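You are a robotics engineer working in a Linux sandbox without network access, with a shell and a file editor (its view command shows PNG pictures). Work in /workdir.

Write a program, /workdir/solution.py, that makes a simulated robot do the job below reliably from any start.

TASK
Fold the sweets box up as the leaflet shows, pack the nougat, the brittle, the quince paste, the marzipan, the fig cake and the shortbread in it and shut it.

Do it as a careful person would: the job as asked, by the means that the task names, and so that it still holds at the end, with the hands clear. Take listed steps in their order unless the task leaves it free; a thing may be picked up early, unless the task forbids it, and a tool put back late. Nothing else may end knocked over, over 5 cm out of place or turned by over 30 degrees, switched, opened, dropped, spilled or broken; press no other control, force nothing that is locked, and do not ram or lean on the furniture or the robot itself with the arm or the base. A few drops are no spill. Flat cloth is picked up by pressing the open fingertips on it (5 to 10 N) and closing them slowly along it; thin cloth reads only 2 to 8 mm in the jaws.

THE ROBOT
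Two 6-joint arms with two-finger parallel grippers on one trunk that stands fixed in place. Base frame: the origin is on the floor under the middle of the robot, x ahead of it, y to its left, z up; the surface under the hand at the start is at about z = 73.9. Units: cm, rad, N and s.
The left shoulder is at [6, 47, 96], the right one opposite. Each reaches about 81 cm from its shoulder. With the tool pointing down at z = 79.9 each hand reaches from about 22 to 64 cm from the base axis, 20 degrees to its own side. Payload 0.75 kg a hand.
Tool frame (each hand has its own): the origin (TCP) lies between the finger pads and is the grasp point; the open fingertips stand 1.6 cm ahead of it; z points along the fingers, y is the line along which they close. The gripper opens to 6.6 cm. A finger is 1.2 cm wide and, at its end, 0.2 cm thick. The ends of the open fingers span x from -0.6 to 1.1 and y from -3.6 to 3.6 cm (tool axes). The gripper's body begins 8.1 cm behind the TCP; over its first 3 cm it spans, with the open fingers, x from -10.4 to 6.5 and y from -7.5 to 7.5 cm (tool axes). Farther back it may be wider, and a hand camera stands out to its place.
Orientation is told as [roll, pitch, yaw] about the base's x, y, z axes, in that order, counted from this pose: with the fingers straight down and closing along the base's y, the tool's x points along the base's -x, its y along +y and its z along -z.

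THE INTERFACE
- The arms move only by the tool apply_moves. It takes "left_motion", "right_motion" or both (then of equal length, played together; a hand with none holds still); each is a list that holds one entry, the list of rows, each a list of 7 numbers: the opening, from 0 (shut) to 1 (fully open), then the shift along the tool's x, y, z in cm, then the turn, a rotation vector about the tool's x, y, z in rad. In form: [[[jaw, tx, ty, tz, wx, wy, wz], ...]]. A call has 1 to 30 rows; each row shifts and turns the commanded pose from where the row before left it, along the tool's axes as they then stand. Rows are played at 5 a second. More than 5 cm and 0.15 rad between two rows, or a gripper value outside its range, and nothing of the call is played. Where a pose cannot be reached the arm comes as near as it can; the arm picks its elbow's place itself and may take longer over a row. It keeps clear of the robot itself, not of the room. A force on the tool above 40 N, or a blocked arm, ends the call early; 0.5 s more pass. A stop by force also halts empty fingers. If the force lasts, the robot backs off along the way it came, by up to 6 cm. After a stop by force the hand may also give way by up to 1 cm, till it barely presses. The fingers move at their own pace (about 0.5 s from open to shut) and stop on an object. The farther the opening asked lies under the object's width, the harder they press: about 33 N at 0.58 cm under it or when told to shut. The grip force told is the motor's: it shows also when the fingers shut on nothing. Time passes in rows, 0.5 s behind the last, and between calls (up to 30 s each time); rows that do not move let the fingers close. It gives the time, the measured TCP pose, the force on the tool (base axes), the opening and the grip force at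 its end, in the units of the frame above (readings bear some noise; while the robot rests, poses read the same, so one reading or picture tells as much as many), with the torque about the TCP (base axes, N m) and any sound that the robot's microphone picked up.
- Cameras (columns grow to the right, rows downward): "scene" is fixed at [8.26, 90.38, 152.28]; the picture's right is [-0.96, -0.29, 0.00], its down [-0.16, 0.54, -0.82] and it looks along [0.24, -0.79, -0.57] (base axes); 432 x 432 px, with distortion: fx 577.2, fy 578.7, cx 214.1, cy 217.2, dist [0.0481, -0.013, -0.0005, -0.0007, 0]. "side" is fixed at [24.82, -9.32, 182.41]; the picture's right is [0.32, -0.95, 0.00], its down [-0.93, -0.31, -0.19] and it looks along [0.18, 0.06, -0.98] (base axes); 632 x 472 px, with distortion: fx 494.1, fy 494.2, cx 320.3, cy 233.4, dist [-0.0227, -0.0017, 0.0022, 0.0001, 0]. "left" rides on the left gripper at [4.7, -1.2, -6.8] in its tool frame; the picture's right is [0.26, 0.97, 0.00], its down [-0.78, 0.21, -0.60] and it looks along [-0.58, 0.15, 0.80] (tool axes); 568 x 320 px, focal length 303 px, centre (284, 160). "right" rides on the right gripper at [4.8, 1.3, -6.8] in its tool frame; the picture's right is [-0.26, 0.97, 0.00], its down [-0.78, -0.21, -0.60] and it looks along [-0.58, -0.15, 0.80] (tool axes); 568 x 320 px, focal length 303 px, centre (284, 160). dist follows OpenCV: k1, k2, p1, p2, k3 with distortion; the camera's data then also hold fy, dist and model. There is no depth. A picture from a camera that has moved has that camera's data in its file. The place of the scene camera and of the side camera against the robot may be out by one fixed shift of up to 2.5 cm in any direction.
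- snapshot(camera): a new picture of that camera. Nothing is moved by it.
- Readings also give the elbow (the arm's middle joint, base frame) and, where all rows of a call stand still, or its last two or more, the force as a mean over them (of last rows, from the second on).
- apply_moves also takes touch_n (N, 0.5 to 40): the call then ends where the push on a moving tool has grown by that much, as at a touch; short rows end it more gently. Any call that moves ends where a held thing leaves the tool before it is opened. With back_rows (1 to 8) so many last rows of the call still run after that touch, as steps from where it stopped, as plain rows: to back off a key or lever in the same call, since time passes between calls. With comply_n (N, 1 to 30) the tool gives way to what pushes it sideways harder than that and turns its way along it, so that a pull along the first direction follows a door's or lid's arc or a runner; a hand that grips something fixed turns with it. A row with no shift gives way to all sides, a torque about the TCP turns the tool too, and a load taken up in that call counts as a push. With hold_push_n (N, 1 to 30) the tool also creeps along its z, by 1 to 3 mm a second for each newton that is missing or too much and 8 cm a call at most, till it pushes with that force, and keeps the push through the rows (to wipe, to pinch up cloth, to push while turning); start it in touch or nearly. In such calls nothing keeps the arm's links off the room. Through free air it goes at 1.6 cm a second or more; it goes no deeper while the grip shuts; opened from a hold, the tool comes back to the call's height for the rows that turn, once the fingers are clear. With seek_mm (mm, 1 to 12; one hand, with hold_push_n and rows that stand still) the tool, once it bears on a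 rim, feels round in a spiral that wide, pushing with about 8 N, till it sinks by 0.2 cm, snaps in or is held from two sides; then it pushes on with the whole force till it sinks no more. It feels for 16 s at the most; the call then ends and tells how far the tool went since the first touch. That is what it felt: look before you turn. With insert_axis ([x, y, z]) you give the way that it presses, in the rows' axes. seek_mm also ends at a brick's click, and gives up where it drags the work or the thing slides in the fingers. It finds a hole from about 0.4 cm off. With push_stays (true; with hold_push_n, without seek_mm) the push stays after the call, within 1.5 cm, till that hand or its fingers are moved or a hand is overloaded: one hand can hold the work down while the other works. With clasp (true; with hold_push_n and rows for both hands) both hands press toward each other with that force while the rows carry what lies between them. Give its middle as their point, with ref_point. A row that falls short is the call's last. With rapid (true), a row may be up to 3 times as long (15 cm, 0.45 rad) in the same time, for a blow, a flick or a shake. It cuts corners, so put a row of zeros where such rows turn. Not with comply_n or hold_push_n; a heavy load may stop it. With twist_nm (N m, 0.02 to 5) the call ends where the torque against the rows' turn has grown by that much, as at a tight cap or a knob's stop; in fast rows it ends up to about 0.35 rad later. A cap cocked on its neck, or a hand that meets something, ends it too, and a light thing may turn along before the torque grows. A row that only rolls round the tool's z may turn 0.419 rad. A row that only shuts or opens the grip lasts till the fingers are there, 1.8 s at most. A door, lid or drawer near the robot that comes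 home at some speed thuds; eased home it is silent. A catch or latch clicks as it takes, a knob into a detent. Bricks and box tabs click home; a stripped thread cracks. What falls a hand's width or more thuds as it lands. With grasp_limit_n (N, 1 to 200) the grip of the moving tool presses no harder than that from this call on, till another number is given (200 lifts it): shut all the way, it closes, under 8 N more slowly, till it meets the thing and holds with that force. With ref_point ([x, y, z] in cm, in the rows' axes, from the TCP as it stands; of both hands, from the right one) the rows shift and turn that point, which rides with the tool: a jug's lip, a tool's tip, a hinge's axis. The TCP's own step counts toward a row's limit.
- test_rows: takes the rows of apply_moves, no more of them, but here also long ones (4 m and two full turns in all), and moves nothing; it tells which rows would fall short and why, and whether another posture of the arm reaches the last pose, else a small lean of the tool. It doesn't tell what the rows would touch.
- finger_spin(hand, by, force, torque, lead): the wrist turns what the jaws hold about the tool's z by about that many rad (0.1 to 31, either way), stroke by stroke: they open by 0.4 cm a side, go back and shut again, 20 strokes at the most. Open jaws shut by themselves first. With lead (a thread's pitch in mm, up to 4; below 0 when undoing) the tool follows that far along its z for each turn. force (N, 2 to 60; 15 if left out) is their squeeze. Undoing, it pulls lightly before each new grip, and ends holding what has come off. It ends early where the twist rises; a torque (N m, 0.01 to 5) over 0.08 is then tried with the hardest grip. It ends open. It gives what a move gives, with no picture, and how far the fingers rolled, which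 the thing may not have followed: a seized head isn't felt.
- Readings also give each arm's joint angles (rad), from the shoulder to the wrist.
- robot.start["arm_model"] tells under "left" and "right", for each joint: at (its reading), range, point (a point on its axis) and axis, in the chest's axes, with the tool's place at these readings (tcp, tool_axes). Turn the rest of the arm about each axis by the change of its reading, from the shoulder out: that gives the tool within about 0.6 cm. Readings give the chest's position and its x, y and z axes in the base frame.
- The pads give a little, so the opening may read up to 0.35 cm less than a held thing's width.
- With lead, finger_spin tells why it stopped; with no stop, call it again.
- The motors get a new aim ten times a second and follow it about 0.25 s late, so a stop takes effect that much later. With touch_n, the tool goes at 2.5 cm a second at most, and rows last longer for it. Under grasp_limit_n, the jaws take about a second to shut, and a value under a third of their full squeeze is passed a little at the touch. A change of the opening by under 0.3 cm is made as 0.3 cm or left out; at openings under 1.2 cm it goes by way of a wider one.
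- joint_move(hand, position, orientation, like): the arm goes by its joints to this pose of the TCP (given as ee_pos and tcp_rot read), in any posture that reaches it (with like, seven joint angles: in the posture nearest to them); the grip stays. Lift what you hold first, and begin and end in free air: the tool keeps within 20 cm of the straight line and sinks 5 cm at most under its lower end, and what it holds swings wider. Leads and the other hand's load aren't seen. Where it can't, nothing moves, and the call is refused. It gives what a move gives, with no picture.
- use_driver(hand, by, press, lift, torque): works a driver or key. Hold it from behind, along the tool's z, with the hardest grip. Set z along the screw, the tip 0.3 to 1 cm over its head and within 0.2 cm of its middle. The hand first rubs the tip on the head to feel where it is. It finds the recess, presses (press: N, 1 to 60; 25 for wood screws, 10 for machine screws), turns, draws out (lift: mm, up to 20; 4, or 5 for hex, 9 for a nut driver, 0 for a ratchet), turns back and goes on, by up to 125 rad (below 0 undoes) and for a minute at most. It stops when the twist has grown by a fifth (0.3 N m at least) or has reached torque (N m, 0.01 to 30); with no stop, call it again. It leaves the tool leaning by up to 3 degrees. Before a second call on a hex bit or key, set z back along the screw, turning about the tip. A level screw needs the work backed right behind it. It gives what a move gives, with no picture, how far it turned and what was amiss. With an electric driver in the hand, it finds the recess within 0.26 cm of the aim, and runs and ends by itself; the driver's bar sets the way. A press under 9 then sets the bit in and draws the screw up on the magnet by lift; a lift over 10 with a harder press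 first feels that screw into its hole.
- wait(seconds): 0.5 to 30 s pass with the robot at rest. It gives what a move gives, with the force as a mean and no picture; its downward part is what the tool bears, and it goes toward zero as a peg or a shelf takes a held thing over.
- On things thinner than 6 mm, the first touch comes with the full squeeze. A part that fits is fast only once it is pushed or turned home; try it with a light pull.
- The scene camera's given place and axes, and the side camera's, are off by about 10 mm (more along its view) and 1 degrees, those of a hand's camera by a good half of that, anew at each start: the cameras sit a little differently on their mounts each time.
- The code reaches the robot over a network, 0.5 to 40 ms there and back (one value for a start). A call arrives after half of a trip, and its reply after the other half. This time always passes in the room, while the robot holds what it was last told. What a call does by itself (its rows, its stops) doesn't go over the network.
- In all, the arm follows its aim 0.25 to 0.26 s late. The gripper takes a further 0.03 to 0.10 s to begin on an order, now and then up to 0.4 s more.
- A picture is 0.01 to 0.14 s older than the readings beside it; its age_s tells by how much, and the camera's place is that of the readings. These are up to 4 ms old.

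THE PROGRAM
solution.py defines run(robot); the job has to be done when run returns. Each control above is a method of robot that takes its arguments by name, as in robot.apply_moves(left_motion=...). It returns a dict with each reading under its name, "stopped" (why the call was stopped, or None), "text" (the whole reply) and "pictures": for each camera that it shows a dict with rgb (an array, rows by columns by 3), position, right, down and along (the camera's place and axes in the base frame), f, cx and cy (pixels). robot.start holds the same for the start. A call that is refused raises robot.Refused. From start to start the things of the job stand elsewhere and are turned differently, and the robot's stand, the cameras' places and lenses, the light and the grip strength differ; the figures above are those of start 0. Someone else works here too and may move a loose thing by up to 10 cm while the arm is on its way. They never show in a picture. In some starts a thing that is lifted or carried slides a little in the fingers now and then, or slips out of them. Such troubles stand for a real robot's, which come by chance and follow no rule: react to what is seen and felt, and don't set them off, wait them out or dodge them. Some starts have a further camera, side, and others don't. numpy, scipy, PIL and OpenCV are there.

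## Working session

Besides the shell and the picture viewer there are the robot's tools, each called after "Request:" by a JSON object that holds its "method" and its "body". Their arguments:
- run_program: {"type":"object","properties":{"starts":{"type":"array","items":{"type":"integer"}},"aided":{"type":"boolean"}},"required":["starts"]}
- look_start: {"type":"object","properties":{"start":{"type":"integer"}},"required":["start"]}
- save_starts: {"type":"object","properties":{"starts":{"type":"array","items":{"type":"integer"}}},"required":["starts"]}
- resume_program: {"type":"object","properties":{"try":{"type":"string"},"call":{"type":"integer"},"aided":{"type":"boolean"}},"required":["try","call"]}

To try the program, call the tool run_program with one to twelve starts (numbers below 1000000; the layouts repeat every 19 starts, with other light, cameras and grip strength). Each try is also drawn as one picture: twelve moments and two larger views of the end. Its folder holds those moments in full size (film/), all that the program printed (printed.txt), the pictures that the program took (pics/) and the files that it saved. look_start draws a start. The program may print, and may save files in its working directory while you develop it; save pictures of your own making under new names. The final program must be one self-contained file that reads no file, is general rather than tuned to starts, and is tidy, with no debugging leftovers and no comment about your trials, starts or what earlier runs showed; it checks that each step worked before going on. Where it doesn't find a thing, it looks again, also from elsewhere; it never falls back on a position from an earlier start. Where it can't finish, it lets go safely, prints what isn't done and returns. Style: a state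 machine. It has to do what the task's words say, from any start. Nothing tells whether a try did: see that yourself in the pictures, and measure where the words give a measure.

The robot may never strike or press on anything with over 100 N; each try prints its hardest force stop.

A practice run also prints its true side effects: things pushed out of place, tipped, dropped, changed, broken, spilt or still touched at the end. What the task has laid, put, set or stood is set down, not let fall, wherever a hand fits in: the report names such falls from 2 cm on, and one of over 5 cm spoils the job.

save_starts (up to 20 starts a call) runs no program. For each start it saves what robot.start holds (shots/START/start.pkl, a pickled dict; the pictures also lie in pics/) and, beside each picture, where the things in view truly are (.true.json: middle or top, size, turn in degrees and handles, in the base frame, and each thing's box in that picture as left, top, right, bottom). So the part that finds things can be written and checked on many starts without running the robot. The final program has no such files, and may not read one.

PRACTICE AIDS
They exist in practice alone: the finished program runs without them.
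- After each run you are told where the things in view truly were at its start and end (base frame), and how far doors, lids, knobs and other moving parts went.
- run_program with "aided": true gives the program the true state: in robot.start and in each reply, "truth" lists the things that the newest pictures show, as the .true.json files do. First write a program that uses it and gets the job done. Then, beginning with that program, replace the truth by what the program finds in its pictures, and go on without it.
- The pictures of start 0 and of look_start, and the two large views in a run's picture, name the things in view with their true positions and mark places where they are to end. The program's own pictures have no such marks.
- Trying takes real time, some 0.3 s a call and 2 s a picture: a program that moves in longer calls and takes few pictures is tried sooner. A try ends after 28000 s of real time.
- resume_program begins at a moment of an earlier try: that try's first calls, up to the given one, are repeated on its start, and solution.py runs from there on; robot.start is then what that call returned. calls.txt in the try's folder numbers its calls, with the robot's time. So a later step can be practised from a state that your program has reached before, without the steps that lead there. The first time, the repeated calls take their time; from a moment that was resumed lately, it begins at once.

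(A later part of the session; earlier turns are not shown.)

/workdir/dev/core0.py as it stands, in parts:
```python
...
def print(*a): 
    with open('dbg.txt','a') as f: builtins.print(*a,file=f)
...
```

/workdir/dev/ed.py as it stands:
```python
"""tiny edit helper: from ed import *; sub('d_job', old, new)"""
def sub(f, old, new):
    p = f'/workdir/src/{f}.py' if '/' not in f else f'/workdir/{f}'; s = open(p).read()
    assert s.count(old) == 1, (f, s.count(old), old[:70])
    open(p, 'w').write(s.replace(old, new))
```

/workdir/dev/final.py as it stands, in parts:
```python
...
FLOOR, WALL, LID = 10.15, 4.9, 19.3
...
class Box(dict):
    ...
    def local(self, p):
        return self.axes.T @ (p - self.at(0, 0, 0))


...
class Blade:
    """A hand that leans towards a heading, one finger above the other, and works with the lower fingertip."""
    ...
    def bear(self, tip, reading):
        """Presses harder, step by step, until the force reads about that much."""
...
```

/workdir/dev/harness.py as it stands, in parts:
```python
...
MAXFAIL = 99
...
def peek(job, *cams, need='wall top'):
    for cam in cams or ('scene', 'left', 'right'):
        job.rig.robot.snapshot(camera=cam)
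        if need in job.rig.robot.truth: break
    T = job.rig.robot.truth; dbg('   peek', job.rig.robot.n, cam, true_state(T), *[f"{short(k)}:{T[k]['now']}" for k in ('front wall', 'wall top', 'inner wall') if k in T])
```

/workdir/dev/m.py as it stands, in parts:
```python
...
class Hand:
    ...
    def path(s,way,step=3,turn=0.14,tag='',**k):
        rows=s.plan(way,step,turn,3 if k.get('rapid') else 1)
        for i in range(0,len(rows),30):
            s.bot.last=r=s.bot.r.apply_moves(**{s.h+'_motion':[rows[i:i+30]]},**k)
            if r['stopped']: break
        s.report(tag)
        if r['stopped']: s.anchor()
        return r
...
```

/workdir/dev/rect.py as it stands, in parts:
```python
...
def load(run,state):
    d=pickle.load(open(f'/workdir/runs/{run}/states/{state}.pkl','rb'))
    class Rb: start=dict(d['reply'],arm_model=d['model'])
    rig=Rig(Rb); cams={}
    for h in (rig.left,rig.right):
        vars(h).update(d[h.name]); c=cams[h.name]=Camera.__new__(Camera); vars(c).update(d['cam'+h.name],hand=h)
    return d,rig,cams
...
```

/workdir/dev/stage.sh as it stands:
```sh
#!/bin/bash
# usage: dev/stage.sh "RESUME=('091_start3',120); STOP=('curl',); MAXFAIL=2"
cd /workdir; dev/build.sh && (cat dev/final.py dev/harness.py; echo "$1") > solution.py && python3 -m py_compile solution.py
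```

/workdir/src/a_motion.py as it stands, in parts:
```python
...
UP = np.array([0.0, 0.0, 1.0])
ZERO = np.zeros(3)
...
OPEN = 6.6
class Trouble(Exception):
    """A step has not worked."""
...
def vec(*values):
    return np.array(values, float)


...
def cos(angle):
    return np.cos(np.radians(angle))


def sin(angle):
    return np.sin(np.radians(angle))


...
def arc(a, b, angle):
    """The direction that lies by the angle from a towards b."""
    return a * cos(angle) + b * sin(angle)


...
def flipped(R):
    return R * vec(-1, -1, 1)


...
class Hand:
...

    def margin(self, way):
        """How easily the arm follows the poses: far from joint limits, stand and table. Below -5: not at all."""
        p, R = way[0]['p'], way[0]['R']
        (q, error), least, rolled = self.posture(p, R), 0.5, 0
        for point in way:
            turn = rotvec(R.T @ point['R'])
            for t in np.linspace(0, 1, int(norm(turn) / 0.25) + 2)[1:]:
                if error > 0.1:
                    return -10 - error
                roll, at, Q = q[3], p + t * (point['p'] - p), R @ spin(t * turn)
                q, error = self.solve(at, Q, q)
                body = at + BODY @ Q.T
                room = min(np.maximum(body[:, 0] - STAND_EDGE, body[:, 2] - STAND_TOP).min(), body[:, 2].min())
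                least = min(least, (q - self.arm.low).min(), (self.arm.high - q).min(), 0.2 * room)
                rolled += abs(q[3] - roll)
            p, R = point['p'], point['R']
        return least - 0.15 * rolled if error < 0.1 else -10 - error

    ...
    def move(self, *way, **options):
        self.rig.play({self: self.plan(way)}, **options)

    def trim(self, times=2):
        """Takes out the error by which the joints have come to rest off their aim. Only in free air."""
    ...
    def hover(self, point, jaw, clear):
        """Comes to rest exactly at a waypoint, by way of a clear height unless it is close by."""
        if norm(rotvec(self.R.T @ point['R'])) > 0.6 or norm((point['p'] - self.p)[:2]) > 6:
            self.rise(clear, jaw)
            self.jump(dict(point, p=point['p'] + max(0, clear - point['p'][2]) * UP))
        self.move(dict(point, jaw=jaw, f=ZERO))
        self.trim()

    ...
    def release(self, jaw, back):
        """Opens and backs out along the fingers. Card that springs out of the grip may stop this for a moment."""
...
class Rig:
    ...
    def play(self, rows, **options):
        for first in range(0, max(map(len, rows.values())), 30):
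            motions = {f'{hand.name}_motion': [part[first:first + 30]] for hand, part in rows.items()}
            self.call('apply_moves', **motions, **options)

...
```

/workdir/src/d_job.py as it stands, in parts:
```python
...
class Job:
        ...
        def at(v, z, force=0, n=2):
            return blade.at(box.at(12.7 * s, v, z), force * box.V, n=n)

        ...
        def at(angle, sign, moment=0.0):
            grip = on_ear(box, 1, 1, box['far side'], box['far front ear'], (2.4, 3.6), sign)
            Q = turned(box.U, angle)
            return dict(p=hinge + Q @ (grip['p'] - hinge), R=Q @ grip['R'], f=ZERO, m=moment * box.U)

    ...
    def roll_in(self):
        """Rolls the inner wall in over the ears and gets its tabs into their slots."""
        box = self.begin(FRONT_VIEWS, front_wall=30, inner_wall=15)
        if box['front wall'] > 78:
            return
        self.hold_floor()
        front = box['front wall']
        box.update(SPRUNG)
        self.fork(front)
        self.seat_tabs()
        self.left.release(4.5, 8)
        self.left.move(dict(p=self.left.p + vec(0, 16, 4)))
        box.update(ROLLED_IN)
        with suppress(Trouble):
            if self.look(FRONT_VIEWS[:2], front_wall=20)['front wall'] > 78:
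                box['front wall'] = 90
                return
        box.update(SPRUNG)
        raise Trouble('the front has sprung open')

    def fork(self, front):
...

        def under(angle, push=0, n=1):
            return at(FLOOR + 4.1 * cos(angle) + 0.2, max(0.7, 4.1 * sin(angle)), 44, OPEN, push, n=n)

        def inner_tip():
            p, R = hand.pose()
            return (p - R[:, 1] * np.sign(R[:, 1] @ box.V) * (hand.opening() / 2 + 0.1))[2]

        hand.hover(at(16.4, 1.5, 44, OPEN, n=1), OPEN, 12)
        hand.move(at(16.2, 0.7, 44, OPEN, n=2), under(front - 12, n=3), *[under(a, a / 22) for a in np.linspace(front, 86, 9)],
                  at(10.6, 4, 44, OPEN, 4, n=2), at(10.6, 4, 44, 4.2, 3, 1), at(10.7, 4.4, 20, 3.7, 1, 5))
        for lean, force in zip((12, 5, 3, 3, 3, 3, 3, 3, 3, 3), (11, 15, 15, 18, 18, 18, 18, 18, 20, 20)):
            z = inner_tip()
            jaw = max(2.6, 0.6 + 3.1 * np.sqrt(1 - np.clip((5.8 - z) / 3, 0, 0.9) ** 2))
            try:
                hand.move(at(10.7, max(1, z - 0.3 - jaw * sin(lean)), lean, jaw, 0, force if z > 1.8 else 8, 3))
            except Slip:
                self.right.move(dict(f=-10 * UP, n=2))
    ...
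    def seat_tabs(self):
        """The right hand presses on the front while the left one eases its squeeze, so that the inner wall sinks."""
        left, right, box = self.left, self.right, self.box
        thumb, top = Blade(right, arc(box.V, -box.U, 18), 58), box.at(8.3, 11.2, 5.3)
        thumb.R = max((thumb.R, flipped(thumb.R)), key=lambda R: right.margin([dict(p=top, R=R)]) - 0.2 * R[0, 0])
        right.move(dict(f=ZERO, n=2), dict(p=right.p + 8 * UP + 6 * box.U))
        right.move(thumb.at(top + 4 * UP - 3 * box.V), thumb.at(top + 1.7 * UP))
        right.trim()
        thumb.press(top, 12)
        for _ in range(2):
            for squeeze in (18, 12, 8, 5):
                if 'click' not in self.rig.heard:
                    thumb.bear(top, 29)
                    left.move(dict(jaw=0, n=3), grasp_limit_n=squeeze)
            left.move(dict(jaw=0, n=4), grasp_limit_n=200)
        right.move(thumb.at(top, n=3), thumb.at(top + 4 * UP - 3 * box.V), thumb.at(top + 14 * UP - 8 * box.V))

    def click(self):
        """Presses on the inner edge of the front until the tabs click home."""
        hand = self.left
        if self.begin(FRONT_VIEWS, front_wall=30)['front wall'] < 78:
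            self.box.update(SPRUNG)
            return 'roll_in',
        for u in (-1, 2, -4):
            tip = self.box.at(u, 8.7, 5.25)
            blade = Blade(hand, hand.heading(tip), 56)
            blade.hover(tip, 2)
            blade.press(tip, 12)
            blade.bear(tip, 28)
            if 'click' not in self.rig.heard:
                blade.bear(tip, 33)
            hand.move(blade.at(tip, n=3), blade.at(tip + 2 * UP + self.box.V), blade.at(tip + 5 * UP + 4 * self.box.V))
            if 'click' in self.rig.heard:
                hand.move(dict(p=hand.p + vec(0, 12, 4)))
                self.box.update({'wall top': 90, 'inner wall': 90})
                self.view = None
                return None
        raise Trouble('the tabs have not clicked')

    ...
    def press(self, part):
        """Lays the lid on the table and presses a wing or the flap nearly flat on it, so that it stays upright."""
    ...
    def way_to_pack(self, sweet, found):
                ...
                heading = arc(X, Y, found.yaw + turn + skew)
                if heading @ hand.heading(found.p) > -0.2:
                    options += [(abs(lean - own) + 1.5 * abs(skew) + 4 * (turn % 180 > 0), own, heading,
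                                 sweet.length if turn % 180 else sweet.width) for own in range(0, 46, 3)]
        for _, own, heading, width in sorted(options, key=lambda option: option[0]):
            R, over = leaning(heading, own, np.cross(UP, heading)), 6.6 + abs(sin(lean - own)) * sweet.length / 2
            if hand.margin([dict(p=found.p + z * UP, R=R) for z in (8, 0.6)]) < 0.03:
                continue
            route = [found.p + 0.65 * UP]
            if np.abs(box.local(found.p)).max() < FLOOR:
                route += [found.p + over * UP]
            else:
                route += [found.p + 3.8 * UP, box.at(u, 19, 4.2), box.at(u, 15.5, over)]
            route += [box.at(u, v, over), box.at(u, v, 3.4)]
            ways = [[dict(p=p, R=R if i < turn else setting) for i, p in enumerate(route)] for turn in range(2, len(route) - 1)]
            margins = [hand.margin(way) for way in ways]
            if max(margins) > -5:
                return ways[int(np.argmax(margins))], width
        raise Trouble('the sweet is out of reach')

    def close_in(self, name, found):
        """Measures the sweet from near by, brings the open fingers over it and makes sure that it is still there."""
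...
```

Request:
{"method": "resume_program", "body": {"try": "100_start5", "call": 315, "aided": true}}

```text
start 5: the program ran to its end; ended at 549 s after 57 calls; force stops 0; side effects: sweets box is still touched; sweets box inner is still touched; picture: runs/101_start5/film.png
truly, at the start (base frame, cm): sweets box middle [47.1, -24.2, 74.0], turned 159.0 degrees; nougat middle [37.5, 4.8, 74.8], turned -3.0 degrees; sweets box inside top [47.0, -24.4, 74.2], turned 159.0 degrees; brittle middle [39.5, 14.3, 74.8], turned -22.0 degrees; quince paste middle [49.0, 2.0, 74.8], turned -13.0 degrees; marzipan middle [49.0, 9.7, 74.8], turned -10.0 degrees; fig cake middle [57.2, 6.5, 74.8], turned -11.0 degrees; shortbread middle [57.0, 18.2, 74.8], turned 21.0 degrees; sweets box right front ear middle [39.7, -7.8, 74.0], turned to -0.0 degrees (shut 90.0, open 0.0); sweets box right side middle [35.3, -19.8, 74.0], turned to 0.0 degrees (shut 90.0, open 0.0); sweets box right back ear middle [30.9, -31.6, 74.0], turned to 0.0 degrees (shut 90.0, open 0.0); sweets box front wall middle [51.5, -12.4, 74.0], turned to -0.0 degrees (shut 90.0, open 0.0); sweets box inner wall middle [53.4, -7.2, 74.0], turned to 0.0 degrees (shut 90.0, open 0.0); sweets box wall top middle [52.5, -9.8, 74.0], turned to -0.0 degrees (shut 90.0, open 0.0); sweets box back wall middle [42.7, -36.0, 74.0], turned to -0.0 degrees (shut 90.0, open 0.0); sweets box left side middle [58.9, -28.6, 74.0], turned to 0.0 degrees (shut 90.0, open 0.0)
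truly, at the end (base frame, cm): sweets box middle [34.1, -13.3, 74.0], turned -179.0 degrees; nougat middle [31.7, 8.5, 74.8], turned -4.0 degrees; sweets box inside top [34.1, -13.5, 74.2], turned -179.0 degrees; brittle middle [39.5, 14.3, 74.8], turned -22.0 degrees; quince paste middle [49.0, 2.0, 74.8], turned -13.0 degrees; marzipan middle [49.0, 9.7, 74.8], turned -10.0 degrees; fig cake middle [57.2, 6.5, 74.8], turned -11.0 degrees; shortbread middle [57.0, 18.2, 74.8], turned 21.0 degrees; sweets box right front ear middle [26.6, -3.6, 76.6], turned to 89.7 degrees (shut 90.0, open 0.0); sweets box front wall middle [33.9, -3.2, 76.5], turned to 90.2 degrees (shut 90.0, open 0.0); sweets box inner wall middle [33.9, -4.0, 76.9], turned to 118.1 degrees (shut 90.0, open 0.0); sweets box wall top middle [33.9, -3.5, 79.2], turned to 55.2 degrees (shut 90.0, open 0.0); sweets box right back ear middle [26.8, -23.2, 76.6], turned to 92.0 degrees (shut 90.0, open 0.0); sweets box right side middle [23.9, -13.5, 76.5], turned to 87.7 degrees (shut 90.0, open 0.0); sweets box back wall middle [34.4, -25.7, 75.0], turned to 23.7 degrees (shut 90.0, open 0.0); sweets box left back ear middle [41.8, -23.0, 76.6], turned to 90.4 degrees (shut 90.0, open 0.0)
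truly, parts that move: sweets box right front ear turns from 90 (shut) to 0 (open) degrees: -0 at the start, -1.6 to 153.7 on the way, 89.7 at the end; sweets box right side turns from 90 (shut) to 0 (open) degrees: 0 at the start, 0 to 135.7 on the way, 87.7 at the end; sweets box right back ear turns from 90 (shut) to 0 (open) degrees: 0 at the start, -0.9 to 162.9 on the way, 92 at the end; sweets box front wall turns from 90 (shut) to 0 (open) degrees: -0 at the start, -3.1 to 91.2 on the way, 90.2 at the end; sweets box inner wall turns from 90 (shut) to 0 (open) degrees: 0 at the start, 0 to 126.2 on the way, 118.1 at the end; sweets box wall top turns from 90 (shut) to 0 (open) degrees: -0 at the start, -0.2 to 59.2 on the way, 55.2 at the end; sweets box back wall turns from 90 (shut) to 0 (open) degrees: -0 at the start, -2.2 to 24.8 on the way, 23.7 at the end; sweets box left side turns from 90 (shut) to 0 (open) degrees: 0 at the start, 0 to 135.2 on the way, 77.1 at the end
```

Request:
{"method": "resume_program", "body": {"try": "100_start16", "call": 436, "aided": true}}

```text
start 16: the program ran to its end; ended at 811 s after 70 calls; force stops 0; side effects: none; picture: runs/102_start16/film.png
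truly, at the start (base frame, cm): sweets box middle [38.4, -20.3, 74.0], turned -154.0 degrees; nougat middle [30.2, 6.4, 74.8], turned 17.0 degrees; sweets box inside top [38.5, -20.4, 74.2], turned -154.0 degrees; brittle middle [29.3, 17.8, 74.8], turned -11.0 degrees; quince paste middle [41.5, 8.7, 74.8], turned 14.0 degrees; marzipan middle [43.2, 23.0, 74.8], turned 5.0 degrees; fig cake middle [55.5, 5.4, 74.8], turned 12.0 degrees; shortbread middle [56.9, 17.2, 74.8], turned 31.0 degrees; sweets box front wall middle [32.9, -8.9, 74.0], turned to -0.0 degrees (shut 90.0, open 0.0); sweets box wall top middle [31.7, -6.4, 74.0], turned to -0.0 degrees (shut 90.0, open 0.0); sweets box inner wall middle [30.5, -4.0, 74.0], turned to 0.0 degrees (shut 90.0, open 0.0); sweets box left front ear middle [44.2, -3.3, 74.0], turned to -0.0 degrees (shut 90.0, open 0.0); sweets box right front ear middle [21.5, -14.4, 74.0], turned to -0.0 degrees (shut 90.0, open 0.0); sweets box left side middle [49.8, -14.7, 74.0], turned to 0.0 degrees (shut 90.0, open 0.0); sweets box right side middle [27.1, -25.8, 74.0], turned to 0.0 degrees (shut 90.0, open 0.0); sweets box back wall middle [44.0, -31.6, 74.0], turned to -0.0 degrees (shut 90.0, open 0.0)
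truly, at the end (base frame, cm): sweets box middle [32.5, -14.6, 74.0], turned -166.0 degrees; nougat middle [27.3, 1.8, 74.8], turned 13.0 degrees; brittle middle [29.3, 17.8, 74.8], turned -11.0 degrees; quince paste middle [41.5, 8.7, 74.8], turned 14.0 degrees; marzipan middle [43.2, 23.0, 74.8], turned 5.0 degrees; fig cake middle [55.5, 5.4, 74.8], turned 12.0 degrees; shortbread middle [56.9, 17.2, 74.8], turned 31.0 degrees; sweets box lid flap middle [39.9, -44.9, 85.3], turned to 87.4 degrees (shut 90.0, open 0.0); sweets box right lid wing middle [28.6, -39.2, 80.8], turned to 93.2 degrees (shut 90.0, open 0.0); sweets box lid middle [38.1, -37.5, 79.0], turned to 24.0 degrees (shut 90.0, open 0.0); sweets box left lid wing middle [47.3, -34.6, 80.8], turned to 93.3 degrees (shut 90.0, open 0.0); sweets box right back ear middle [27.6, -25.8, 76.6], turned to 91.5 degrees (shut 90.0, open 0.0); sweets box back wall middle [35.5, -26.9, 74.2], turned to 4.1 degrees (shut 90.0, open 0.0); sweets box left back ear middle [42.0, -22.3, 76.5], turned to 91.2 degrees (shut 90.0, open 0.0); sweets box right side middle [22.6, -17.0, 76.5], turned to 88.8 degrees (shut 90.0, open 0.0); sweets box left side middle [42.4, -12.2, 76.5], turned to 89.1 degrees (shut 90.0, open 0.0)
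truly, parts that move: sweets box front wall turns from 90 (shut) to 0 (open) degrees: -0 at the start, -2 to 90.6 on the way, 89.5 at the end; sweets box wall top turns from 90 (shut) to 0 (open) degrees: -0 at the start, -0.2 to 81.3 on the way, 81.2 at the end; sweets box inner wall turns from 90 (shut) to 0 (open) degrees: 0 at the start, 0 to 125.4 on the way, 97.8 at the end; sweets box left front ear turns from 90 (shut) to 0 (open) degrees: -0 at the start, -1.2 to 150.8 on the way, 89.6 at the end; sweets box right front ear turns from 90 (shut) to 0 (open) degrees: -0 at the start, -2.5 to 153 on the way, 89.6 at the end; sweets box left side turns from 90 (shut) to 0 (open) degrees: 0 at the start, 0 to 135.2 on the way, 89.1 at the end; sweets box right side turns from 90 (shut) to 0 (open) degrees: 0 at the start, 0 to 136.1 on the way, 88.8 at the end; sweets box back wall turns from 90 (shut) to 0 (open) degrees: -0 at the start, -1.6 to 26.2 on the way, 4.1 at the end
pack nougat: apply_moves ended early: out of reach
pack nougat: apply_moves ended early: out of reach
pack nougat: apply_moves ended early: out of reach
```

```bash
cd /workdir; cut -c1-150 runs/101_start5/dbg.txt | grep -v "trim\|hover"; cut -c1-260 runs/102_start16/dbg.txt | sed -n '/pack/,$p' | head -50; head -1 runs/102_start16/dbg.txt
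```

```text
317 488s jump.swing r[-1.9 -2.3 18.3] F[ 3  3 -1] j0.0 g25.5 
321 493s EXP.hold_floor r[-2.2 -2.6  0.6]e[-0.2 -0.1  0. ] F[-1  1 11] j0.0 g25.6 
322 494s EXP.hold_floor r[-2.2 -2.6  0.5]e[-0.2 -0.1 -0. ] F[ 0  4 16] j0.0 g25.7 
323 495s jump.swing l[-4.7 14.  12. ] F[-2  4  1] j6.6 g0.0 
327 503s EXP.fork l[-4.7  8.7  5.3]e[-0.2 -0.2  0.3] F[-3  3 10] j3.7 g1.9 
328 504s EXP.fork l[-4.7  8.7  5.4]e[-0.2 -0.1  0.1] F[-3  0 15] j3.73 g2.9 
329 506s EXP.fork l[-4.7  8.7  5.5]e[-0.2 -0.1  0.1] F[-2  0 17] j3.73 g3.1 
330 507s EXP.fork l[-4.7  8.7  5.4]e[-0.2 -0.1  0.1] F[-2  2 18] j3.7 g2.3 
331 508s EXP.fork l[-4.6  8.7  5.1]e[-0.1 -0.1  0.1] F[-2  2 21] j3.7 g2.0 
332 509s EXP.fork l[-4.7  9.2  4. ]e[-0.2  0.4 -0.8] F[ 2 -7 16] j3.67 g1.2 
333 510s EXP.fork l[-4.6  9.   3.6]e[-0.1 -0.1 -0.1] F[ 3 -8 21] j3.2 g2.1 
334 511s EXP.fork l[-4.7  9.   3.3]e[-0.2 -0.2 -0.1] F[ 3 -8 19] j2.98 g2.6 
335 512s EXP.fork l[-4.7  9.1  2.7]e[-0.2 -0.2 -0.3] F[  3 -12  15] j2.8 g3.6 
336 514s EXP.fork l[-4.8  9.3  1.5]e[-0.3  0.  -0.9] F[  5 -12  11] j2.8 g4.4 
337 515s EXP.fork l[-5.1  9.9  0.4]e[-0.6  0.6 -0.8] F[-3  3  8] j2.67 g0.1 
338 516s EXP.fork l[-5.1  9.6  0.7]e[-0.6 -0.3 -0.3] F[-4  3 -1] j1.7 g2.4 
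   peek 340 left [34.1, -13.3] 1.0 t0 fw=90 wt=50 iw=123 bw=24 ns=88 nfe=90 nbe=92 fbe=90 fw:90.5 wt:49.7 iw:123.0
341 518s _run_code.EXP l[-5.1  9.5  0.8]e[-0.6 -0.3 -0.2] F[-2  0  2] j1.2 g4.9 
lim 8
   peek 342 scene [34.1, -13.3] 1.0 t0 fw=90 wt=54 iw=121 bw=24 ns=88 nfe=90 nbe=92 fbe=90 fw:90.5 wt:53.9 iw:121.4
343 520s _run_code.EXP l[-5.1  9.5  0.8]e[-0.6 -0.3 -0.2] F[-2  1  1] j1.93 g1.0 
   peek 344 scene [34.1, -13.3] 1.0 t0 fw=90 wt=51 iw=120 bw=24 ns=88 nfe=90 nbe=92 fbe=90 fw:90.2 wt:51.0 iw:119.8
345 522s _run_code.EXP l[-5.   9.7  0.8]e[-0.5 -0.2 -0.2] F[-5  6  0] j0.88 g13.6 
lim 14
   peek 346 scene [34.1, -13.3] 1.0 t0 fw=90 wt=59 iw=121 bw=24 ns=88 nfe=90 nbe=92 fbe=90 fw:90.5 wt:58.7 iw:120.7
347 524s _run_code.EXP l[-5.   9.7  0.8]e[-0.5 -0.2 -0.2] F[-3  2  1] j1.9 g1.0 
   peek 348 scene [34.1, -13.3] 1.0 t0 fw=90 wt=54 iw=119 bw=24 ns=88 nfe=90 nbe=92 fbe=90 fw:90.2 wt:54.1 iw:118.7
349 526s _run_code.EXP l[-5.   9.7  0.7]e[-0.5 -0.2 -0.3] F[ 0 -6  4] j0.82 g32.8 
lim 200
   peek 350 scene [34.1, -13.3] 1.0 t0 fw=91 wt=58 iw=121 bw=24 ns=88 nfe=90 nbe=92 fbe=90 fw:90.6 wt:58.2 iw:121.1
351 528s _run_code.EXP l[-4.9  9.6  0.7]e[-0.4 -0.2 -0.3] F[-1 -2  1] j1.95 g1.1 
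   peek 352 scene [34.1, -13.3] 1.0 t0 fw=90 wt=54 iw=118 bw=24 ns=88 nfe=90 nbe=92 fbe=90 fw:90.1 wt:53.9 iw:118.4
353 530s _run_code.EXP l[-4.9  9.7  0.7]e[-0.4 -0.2 -0.3] F[-4  3  0] j0.88 g13.8 
lim 8
   peek 354 scene [34.1, -13.3] 1.0 t0 fw=90 wt=59 iw=121 bw=24 ns=88 nfe=90 nbe=92 fbe=90 fw:90.5 wt:58.8 iw:120.6
355 532s _run_code.EXP l[-4.9  9.6  0.7]e[-0.4 -0.3 -0.3] F[ 1 -5  1] j1.9 g1.0 
   peek 356 scene [34.1, -13.3] 1.0 t0 fw=90 wt=54 iw=118 bw=24 ns=88 nfe=90 nbe=92 fbe=90 fw:90.1 wt:53.6 iw:118.5
357 535s _run_code.EXP l[-4.9  9.7  0.7]e[-0.4 -0.2 -0.3] F[-2  2  0] j0.88 g12.4 
lim 14
   peek 358 scene [34.1, -13.3] 1.0 t0 fw=90 wt=59 iw=120 bw=24 ns=88 nfe=90 nbe=92 fbe=90 fw:90.5 wt:59.0 iw:120.4
359 536s _run_code.EXP l[-4.9  9.7  0.7]e[-0.4 -0.2 -0.3] F[ 0 -3  1] j1.9 g0.9 
   peek 360 scene [34.1, -13.3] 1.0 t0 fw=90 wt=55 iw=118 bw=24 ns=88 nfe=90 nbe=92 fbe=90 fw:90.2 wt:54.8 iw:118.3
361 539s _run_code.EXP l[-4.9  9.7  0.7]e[-0.4 -0.2 -0.3] F[-3  5  0] j0.82 g33.1 
lim 200
   peek 362 scene [34.1, -13.3] 1.0 t0 fw=91 wt=58 iw=121 bw=24 ns=88 nfe=90 nbe=92 fbe=90 fw:90.6 wt:58.2 iw:121.2
363 540s _run_code.EXP l[-4.8  9.7  0.7]e[-0.3 -0.2 -0.3] F[-1 -2  3] j1.95 g0.5 
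   peek 364 scene [34.1, -13.3] 1.0 t0 fw=90 wt=55 iw=118 bw=24 ns=88 nfe=90 nbe=92 fbe=90 fw:90.1 wt:54.7 iw:118.3
365 543s _run_code.EXP l[-4.8  9.7  0.6]e[-0.3 -0.2 -0.4] F[-1 -1  0] j0.93 g5.3 
lim 8
   peek 366 scene [34.1, -13.3] 1.0 t0 fw=90 wt=59 iw=120 bw=24 ns=88 nfe=90 nbe=92 fbe=90 fw:90.5 wt:59.0 iw:120.2
367 544s _run_code.EXP l[-4.8  9.7  0.6]e[-0.3 -0.2 -0.4] F[ 0 -3  1] j1.95 g0.5 
   peek 368 scene [34.1, -13.3] 1.0 t0 fw=90 wt=55 iw=118 bw=24 ns=88 nfe=90 nbe=92 fbe=90 fw:90.1 wt:54.8 iw:118.2
369 547s _run_code.EXP l[-4.8  9.7  0.6]e[-0.3 -0.2 -0.4] F[ 1 -6  1] j0.88 g12.5 
lim 14
   peek 370 scene [34.1, -13.3] 1.0 t0 fw=90 wt=59 iw=120 bw=24 ns=88 nfe=90 nbe=92 fbe=90 fw:90.5 wt:59.2 iw:120.2
371 549s _run_code.EXP l[-4.8  9.7  0.6]e[-0.3 -0.1 -0.4] F[ 2 -6  2] j1.9 g1.3 
   peek 372 scene [34.1, -13.3] 1.0 t0 fw=90 wt=55 iw=118 bw=24 ns=88 nfe=90 nbe=92 fbe=90 fw:90.2 wt:55.2 iw:118.1
=== end call 372 sim 549 real 131 at 19:19:52
=== ('pack', 'nougat') call 449 sim 732 real 47 at 19:40:05 pics 1
450 735s pack.unhold l[ 3.1 13.1 10.4]e[ 0.  -0.2  0. ] F[ 3 -5 -1] j0.0 g25.3 
451 736s jump.swing r[ -8.2 -20.5  26. ] F[-3 -2 -2] j6.57 g0.1 
   fit 452 q0.91 n242 d0.2 x=32.5 y=-14.5 y=13.6 | TRUE [32.5, -14.6] 14.0 t0 fw=90 wt=81 iw=98 f=87 nfe=90 nw=93 fs=89 ffe=90
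   sweet 452 nougat [ 21.5 -20.8   0.3] 104 s0.01 err [ -8.7 -26.8] 86 tilt 0
453 737s picture.rise l[ 3.1 13.4 13.9]e[-0.  -0.1 -0.1] F[ 0 -1 -3] j6.6 g0.1 
454 739s jump.swing l[ 1.2 19.1 23.9] F[-3  6 -2] j6.6 g0.1 
   sweet 455 nougat [30.8  6.   0. ] 19 s0.55 err [0.6 0. ] 1 tilt 0
   sweet 455 brittle [29.8 17.8  0. ] 170 s0.73 err [ 0.5 -0.1] 0 tilt 0
   sweet 455 quince paste [42.   8.7  0. ] 14 s0.86 err [ 0.5 -0. ] 0 tilt 0
   sweet 455 marzipan [31.9  6.4  0. ] 18 s0.20 err [-11.3 -16.6] 12 tilt 0
   sweet 455 fig cake [56.   5.5  0. ] 13 s0.69 err [0.5 0.1] 1 tilt 0
   sweet 455 shortbread [57.4 17.2  0. ] 30 s0.60 err [0.5 0.1] 0 tilt 0
456 741s jump.swing l[-2.  18.2  8.9] F[ 0 -1  2] j6.6 g0.1 
   sweet 457 nougat [30.8  6.2  0. ] 18 s0.88 err [0.6 0.2] 0 tilt 0
458 743s jump.swing l[ 3.2 20.2  8.2] F[ 0 -1  2] j6.6 g0.1 
459 744s close_in.hover l[ 3.2 20.2  3.5]e[ 0.2 -0.2  0.2] F[ 1 -2  1] j6.01 g0.0 
460 745s hover.trim l[ 3.1 20.4  3.3]e[ 0.  -0.1 -0. ] F[ 0 -2  2] j6.01 g0.1 
   sweet 461 nougat [31.1  6.3  0. ] 18 s0.73 err [0.9 0.3] 0 tilt 0
462 746s _run_code.pack l[ 3.  20.4  0.6]e[-0.1 -0.1 -0.1] F[-2  4  2] j6.01 g0.1 
463 749s _run_code.pack l[ 3.  20.3  0.6]e[-0.  -0.3 -0.1] F[-2  4  2] j3.66 g4.7 
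464 751s _run_code.pack l[-0.6 19.9  3.6]e[-1.4 24.   0.2] F[-1  5 -1] j3.63 g5.1  left hand out of reach, approached as far as the arm can: row 4 (row 4: the arm would meet the robot's body; short by 1.8 cm and 0.0 rad)
465 753s _run_code.pack l[ 3.1 19.7  1.6]e[ 0.2 -0.7  0.9] F[-2  4  0] j3.63 g4.0 
!!! pack nougat: apply_moves ended early: out of reach
466 754s jump.swing r[ -7.4 -32.6  24. ] F[1 1 3] j6.57 g0.1 
467 757s let_go.release l[ 0.8 19.7  4.8]e[ 0.1 -0.7  0.8] F[ 1 -3 -3] j6.6 g0.1 
468 758s let_go.rise l[ 0.7 20.2 20.7]e[-0.2 -0.3  0.7] F[ 1  1 -3] j6.6 g0.0 
469 760s jump.swing l[11.5 49.  20.4] F[ 4 -2  0] j6.6 g0.1 
=== ('pack', 'nougat') call 469 sim 760 real 96 at 19:40:53 pics 5
470 762s jump.swing r[ -8.2 -20.6  26.2] F[ 1  0 -2] j6.57 g0.1 
   fit 471 q0.89 n238 d0.2 x=32.6 y=-14.4 y=13.5 | TRUE [32.5, -14.6] 14.0 t0 bw=4 l=24 f=87 ns=89 nbe=92 nw=93 fbe=91 fw=93
   sweet 471 nougat [ 21.4 -20.1   0.3] 102 s0.01 err [ -9.1 -25.3] 86 tilt 0
472 764s jump.swing l[ 0.7 19.1 23.9] F[-3  7 -3] j6.6 g0.1 
   sweet 473 nougat [31.2  5.2  0. ] 18 s0.63 err [0.7 0. ] 0 tilt 0
   sweet 473 brittle [29.8 17.8  0. ] 170 s0.80 err [ 0.5 -0.1] 0 tilt 0
   sweet 473 quince paste [42.1  8.7  0. ] 14 s0.87 err [ 0.6 -0. ] 0 tilt 0
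   sweet 473 marzipan [31.9  5.5  0. ] 18 s0.16 err [-11.3 -17.5] 12 tilt 0
   sweet 473 fig cake [56.2  5.5  0. ] 12 s0.66 err [0.7 0.1] 0 tilt 0
   sweet 473 shortbread [57.5 17.2  0. ] 30 s0.59 err [0.6 0.1] 0 tilt 0
474 766s jump.swing l[-2.3 17.5  8.8] F[ 1 -1  2] j6.6 g0.0 
   sweet 475 nougat [30.9  5.3  0. ] 18 s0.87 err [0.4 0.1] 0 tilt 0
476 768s jump.swing l[ 2.8 19.3  8. ] F[ 1 -1  2] j6.6 g0.0 
477 769s close_in.hover l[ 2.9 19.4  3.3]e[-0.  -0.2 -0. ] F[ 1 -1  2] j6.01 g0.0 
478 770s hover.trim l[ 3.  19.6  3. ]e[-0.   0.1 -0.3] F[ 1 -8 -2] j6.01 g0.0 
479 770s hover.trim l[ 2.9 19.6  3.3]e[-0.1  0.  -0. ] F[ 1  0 -3] j6.01 g0.0 
   sweet 480 nougat [31.3  5.5  0. ] 18 s0.75 err [0.8 0.3] 0 tilt 0
481 772s _run_code.pack l[ 3.  19.6  0.8]e[-0.   0.   0.1] F[-1  6  2] j6.01 g0.1 
482 775s _run_code.pack l[ 3.  19.4  0.8]e[ 0.  -0.2  0.1] F[-2  3  4] j3.66 g4.5 
483 776s _run_code.pack l[-0.9 19.6  3.9]e[-1.6 23.6  0.5] F[ 2  3 -3] j3.66 g4.8  left hand out of reach, approached as far as the arm can: row 4 (row 4: the arm would meet the robot's body; short by 0.6 cm and 0.0 rad)
484 778s _run_code.pack l[ 2.2 18.3  2.3]e[-0.5 -1.3  1.7] F[-1  4  1] j3.66 g3.8 
=== ('raise_lid', 'folded') call 436 sim 708 real 0 at 19:39:17 pics 0
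```

```bash
cd /workdir; python3 - <<'E'
import pickle,cv2,numpy as np,glob
for c in (339,340,342,350,372):
    s=pickle.load(open(f'runs/101_start5/snaps/{c}.pkl','rb')); print(c,s['cam'],{k:v.get('now') for k,v in s['truth'].items() if 'now' in v})
a=pickle.load(open('runs/101_start5/snaps/340.pkl','rb'))['pic']['rgb']
b=pickle.load(open('runs/101_start5/snaps/372.pkl','rb'))['pic']['rgb']
f=cv2.imread(sorted(glob.glob('runs/101_start5/film/*'))[-1])[...,::-1]
print(b.shape,f.shape)
a=cv2.resize(a,None,fx=1.5,fy=1.5); b=cv2.resize(b,(480,480))
cv2.imwrite('view/a.png',np.hstack([a,b])[...,::-1])
E
```

```text
339 scene {'right front ear': 89.9, 'front wall': 90.5, 'inner wall': 123.0, 'right back ear': 92.0, 'right side': 87.5, 'back wall': 23.7, 'left back ear': 90.4, 'left front ear': 89.9}
340 left {'right front ear': 89.9, 'front wall': 90.5, 'inner wall': 123.0, 'wall top': 49.7, 'right back ear': 92.0, 'right side': 87.5, 'back wall': 23.7, 'left back ear': 90.4}
342 scene {'right front ear': 89.9, 'front wall': 90.5, 'inner wall': 121.4, 'wall top': 53.9, 'right back ear': 92.0, 'right side': 87.7, 'back wall': 23.7, 'left back ear': 90.4}
350 scene {'right front ear': 90.0, 'front wall': 90.6, 'inner wall': 121.1, 'wall top': 58.2, 'right back ear': 92.0, 'right side': 87.8, 'back wall': 23.7, 'left back ear': 90.4}
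372 scene {'right front ear': 89.7, 'front wall': 90.2, 'inner wall': 118.1, 'wall top': 55.2, 'right back ear': 92.0, 'right side': 87.7, 'back wall': 23.7, 'left back ear': 90.4}
(432, 432, 3) (400, 640, 3)
```

View /workdir/view/a.png

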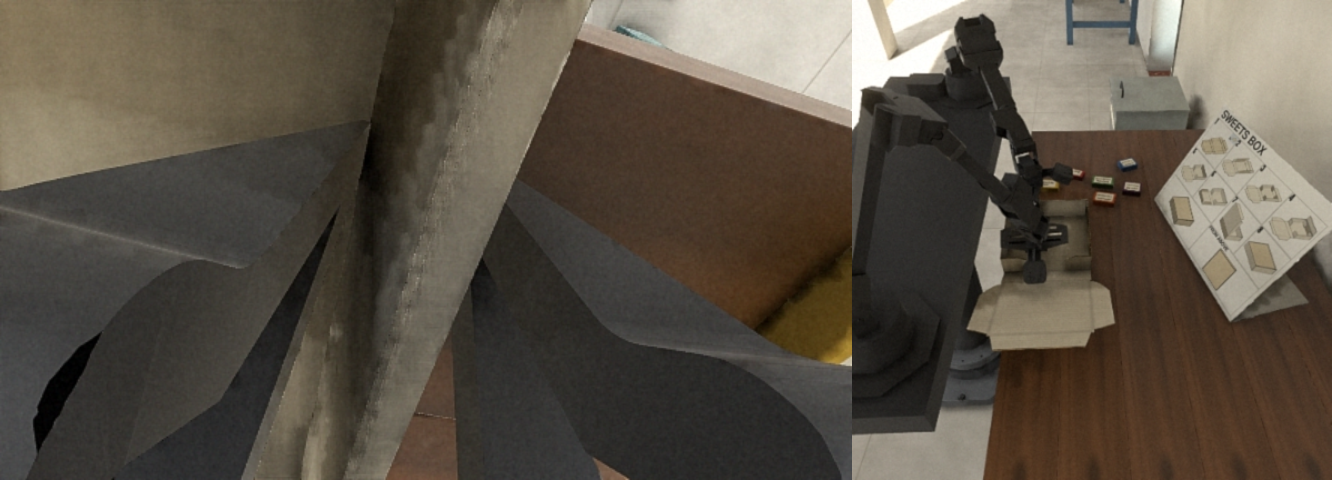

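```bash
cd /workdir; python3 - <<'E'
import sys; sys.path.insert(0,'dev')
from ed import sub
s=open('src/d_job.py').read()
a=s.index('        """The right hand presses on the front while'); b=s.index('    def click(self)')
s=s[:a]+'''        """The right hand presses on the front while the left one pushes the tabs over the floor and into their slots."""
        left, right, box = self.left, self.right, self.box
        thumb, top = Blade(right, arc(box.V, -box.U, 18), 58), box.at(8.3, 11, 5.3)
        thumb.R = max((thumb.R, flipped(thumb.R)), key=lambda R: right.margin([dict(p=top, R=R)]) - 0.2 * R[0, 0])
        right.move(dict(f=ZERO, n=2), dict(p=right.p + 8 * UP + 6 * box.U))
        right.move(thumb.at(top + 4 * UP - 3 * box.V), thumb.at(top + 1.7 * UP))
        right.trim()
        for reading in (22, 28, 31):
            thumb.press(top, 8)
            thumb.bear(top, reading)
            for squeeze in (12, 20):
                if 'click' not in self.rig.heard:
                    left.move(dict(jaw=0, n=7), grasp_limit_n=squeeze)
            thumb.bear(top, 31)
            right.move(thumb.at(top, n=3), thumb.at(top + UP))
            if 'click' in self.rig.heard:
                break
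            left.move(dict(jaw=1.9, n=4), grasp_limit_n=200)
        right.move(thumb.at(top + 4 * UP - 3 * box.V), thumb.at(top + 14 * UP - 8 * box.V))

'''+s[b:]
a=s.index("            route = [found.p + 0.65 * UP]"); b=s.index("        raise Trouble('the sweet is out of reach')")
s=s[:a]+'''            if np.abs(box.local(found.p)).max() < FLOOR:
                lanes = [[found.p + over * UP]]
            else:
                lanes = [[found.p + 3.8 * UP, box.at(lane, 19, 4.2), box.at(lane, 15.5, over)] for lane in (max(u, 0), 6)]
                lanes.append([found.p + over * UP, box.at(6, 15.5, over)])
            for lane in lanes:
                route = [found.p + 0.65 * UP, *lane, box.at(u, v, over), box.at(u, v, 3.4)]
                for turn in range(2, len(route) - 1):
                    way = [dict(p=p, R=R if i < turn else setting) for i, p in enumerate(route)]
                    if hand.margin(way, 0) > 0.02:
                        return way, width
'''+s[b:]
open('src/d_job.py','w').write(s)
sub('a_motion',"def margin(self, way):","def margin(self, way, roll_cost=0.15):")
sub('a_motion',"least - 0.15 * rolled","least - roll_cost * rolled")
sub('d_job',"""        self.left.release(4.5, 8)
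        self.left.move(dict(p=self.left.p + vec(0, 16, 4)))""","""        self.left.release(OPEN, 12)
        self.left.move(dict(p=self.left.p + vec(0, 16, 2)))""")
sub('d_job',"""        hand.hover(at(16.4, 1.5, 44, OPEN, n=1), OPEN, 12)
        hand.move(at(16.2, 0.7, 44, OPEN, n=2), under(front - 12, n=3), *[under(a, a / 22) for a in np.linspace(front, 86, 9)],""",
"""        edge = FLOOR + WALL * cos(front), WALL * sin(front)
        hand.hover(at(edge[0] + 1.7, edge[1] + 0.3, 44, OPEN, n=1), OPEN, 12)
        hand.move(at(edge[0] + 1, max(0.7, edge[1] - 1.2), 44, OPEN, n=2), under(front - 10, n=3),
                  *[under(a, a / 22) for a in np.linspace(front, 86, 9)],""")
E
cat > dev/exp.py <<'E'
RESUME=[('100_start5',315),('100_start16',436)]; MAXFAIL=2
def EXP(job,spy):
    if job.states[job.index][0]=='roll_in' and not hasattr(job,'w'):
        job.w=1; seat=job.seat_tabs; play=job.rig.play
        def s():
            def p(*a,**k): play(*a,**k); job.right.p[2]<6.5 and peek(job)
            job.rig.play=p
            try: seat()
            finally: job.rig.play=play
        job.seat_tabs=s
    return job.states[job.index]!=('bring','lid')
E
dev/stage.sh "$(cat dev/exp.py)"; cd dev; (time python3 dry.py 16 0) 2>&1 | tail -20
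```

```text
   16 nougat leans [27, 36]
   16 brittle leans [24, 42]
16 [ 38. -20.  26.] sim 791 calls 486 pics 65
   0 nougat leans [24, 33]
   0 marzipan leans [24, 12]
0 [ 50. -20.   0.] sim 789 calls 483 pics 65

real	0m8.501s
user	0m8.602s
sys	0m0.048s
```

Request:
{"method": "resume_program", "body": {"try": "100_start5", "call": 315, "aided": true}}

```text
start 5: the program ran to its end; ended at 617 s after 105 calls; force stops 0; side effects: none; picture: runs/103_start5/film.png
truly, at the start (base frame, cm): sweets box middle [47.1, -24.2, 74.0], turned 159.0 degrees; nougat middle [37.5, 4.8, 74.8], turned -3.0 degrees; sweets box inside top [47.0, -24.4, 74.2], turned 159.0 degrees; brittle middle [39.5, 14.3, 74.8], turned -22.0 degrees; quince paste middle [49.0, 2.0, 74.8], turned -13.0 degrees; marzipan middle [49.0, 9.7, 74.8], turned -10.0 degrees; fig cake middle [57.2, 6.5, 74.8], turned -11.0 degrees; shortbread middle [57.0, 18.2, 74.8], turned 21.0 degrees; sweets box right front ear middle [39.7, -7.8, 74.0], turned to -0.0 degrees (shut 90.0, open 0.0); sweets box right side middle [35.3, -19.8, 74.0], turned to 0.0 degrees (shut 90.0, open 0.0); sweets box right back ear middle [30.9, -31.6, 74.0], turned to 0.0 degrees (shut 90.0, open 0.0); sweets box front wall middle [51.5, -12.4, 74.0], turned to -0.0 degrees (shut 90.0, open 0.0); sweets box inner wall middle [53.4, -7.2, 74.0], turned to 0.0 degrees (shut 90.0, open 0.0); sweets box wall top middle [52.5, -9.8, 74.0], turned to -0.0 degrees (shut 90.0, open 0.0); sweets box back wall middle [42.7, -36.0, 74.0], turned to -0.0 degrees (shut 90.0, open 0.0); sweets box left side middle [58.9, -28.6, 74.0], turned to 0.0 degrees (shut 90.0, open 0.0)
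truly, at the end (base frame, cm): sweets box middle [35.0, -11.7, 74.0], turned 179.0 degrees; nougat middle [31.7, 8.5, 74.8], turned -4.0 degrees; sweets box inside top [35.0, -11.9, 74.2], turned 179.0 degrees; brittle middle [39.5, 14.3, 74.8], turned -22.0 degrees; quince paste middle [49.0, 2.0, 74.8], turned -13.0 degrees; marzipan middle [49.0, 9.7, 74.8], turned -10.0 degrees; fig cake middle [57.2, 6.5, 74.8], turned -11.0 degrees; shortbread middle [57.0, 18.2, 74.8], turned 21.0 degrees; sweets box lid flap middle [34.7, -46.0, 84.4], turned to 0.3 degrees (shut 90.0, open 0.0); sweets box lid middle [34.8, -35.2, 79.9], turned to -2.1 degrees (shut 90.0, open 0.0); sweets box right lid wing middle [23.2, -35.4, 80.0], turned to 0.1 degrees (shut 90.0, open 0.0); sweets box left lid wing middle [46.4, -35.6, 80.0], turned to 0.6 degrees (shut 90.0, open 0.0); sweets box back wall middle [34.9, -24.1, 75.1], turned to 24.9 degrees (shut 90.0, open 0.0); sweets box right back ear middle [27.0, -21.4, 77.0], turned to 92.0 degrees (shut 90.0, open 0.0); sweets box left back ear middle [42.8, -21.6, 77.0], turned to 90.4 degrees (shut 90.0, open 0.0); sweets box wall top middle [35.1, 1.6, 78.2], turned to 31.4 degrees (shut 90.0, open 0.0)
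truly, parts that move: sweets box right front ear turns from 90 (shut) to 0 (open) degrees: -0 at the start, -0 to 94.5 on the way, 82.7 at the end; sweets box right side turns from 90 (shut) to 0 (open) degrees: 0 at the start, 0 to 88.2 on the way, 79.3 at the end; sweets box right back ear turns from 90 (shut) to 0 (open) degrees: 0 at the start, 0 to 92 on the way, 92 at the end; sweets box front wall turns from 90 (shut) to 0 (open) degrees: -0 at the start, -0 to 91.2 on the way, 51.3 at the end; sweets box inner wall turns from 90 (shut) to 0 (open) degrees: 0 at the start, 0 to 123.2 on the way, 72.6 at the end; sweets box wall top turns from 90 (shut) to 0 (open) degrees: -0 at the start, -0 to 59.3 on the way, 31.4 at the end; sweets box back wall turns from 90 (shut) to 0 (open) degrees: -0 at the start, -0 to 25.5 on the way, 24.9 at the end; sweets box left side turns from 90 (shut) to 0 (open) degrees: 0 at the start, 0 to 87.9 on the way, 79.2 at the end
roll_in: apply_moves ended early: stopped in row 2 (left hand): the held thing left the tool; the commanded pose is now the measur
roll_in: the front has sprung open
```

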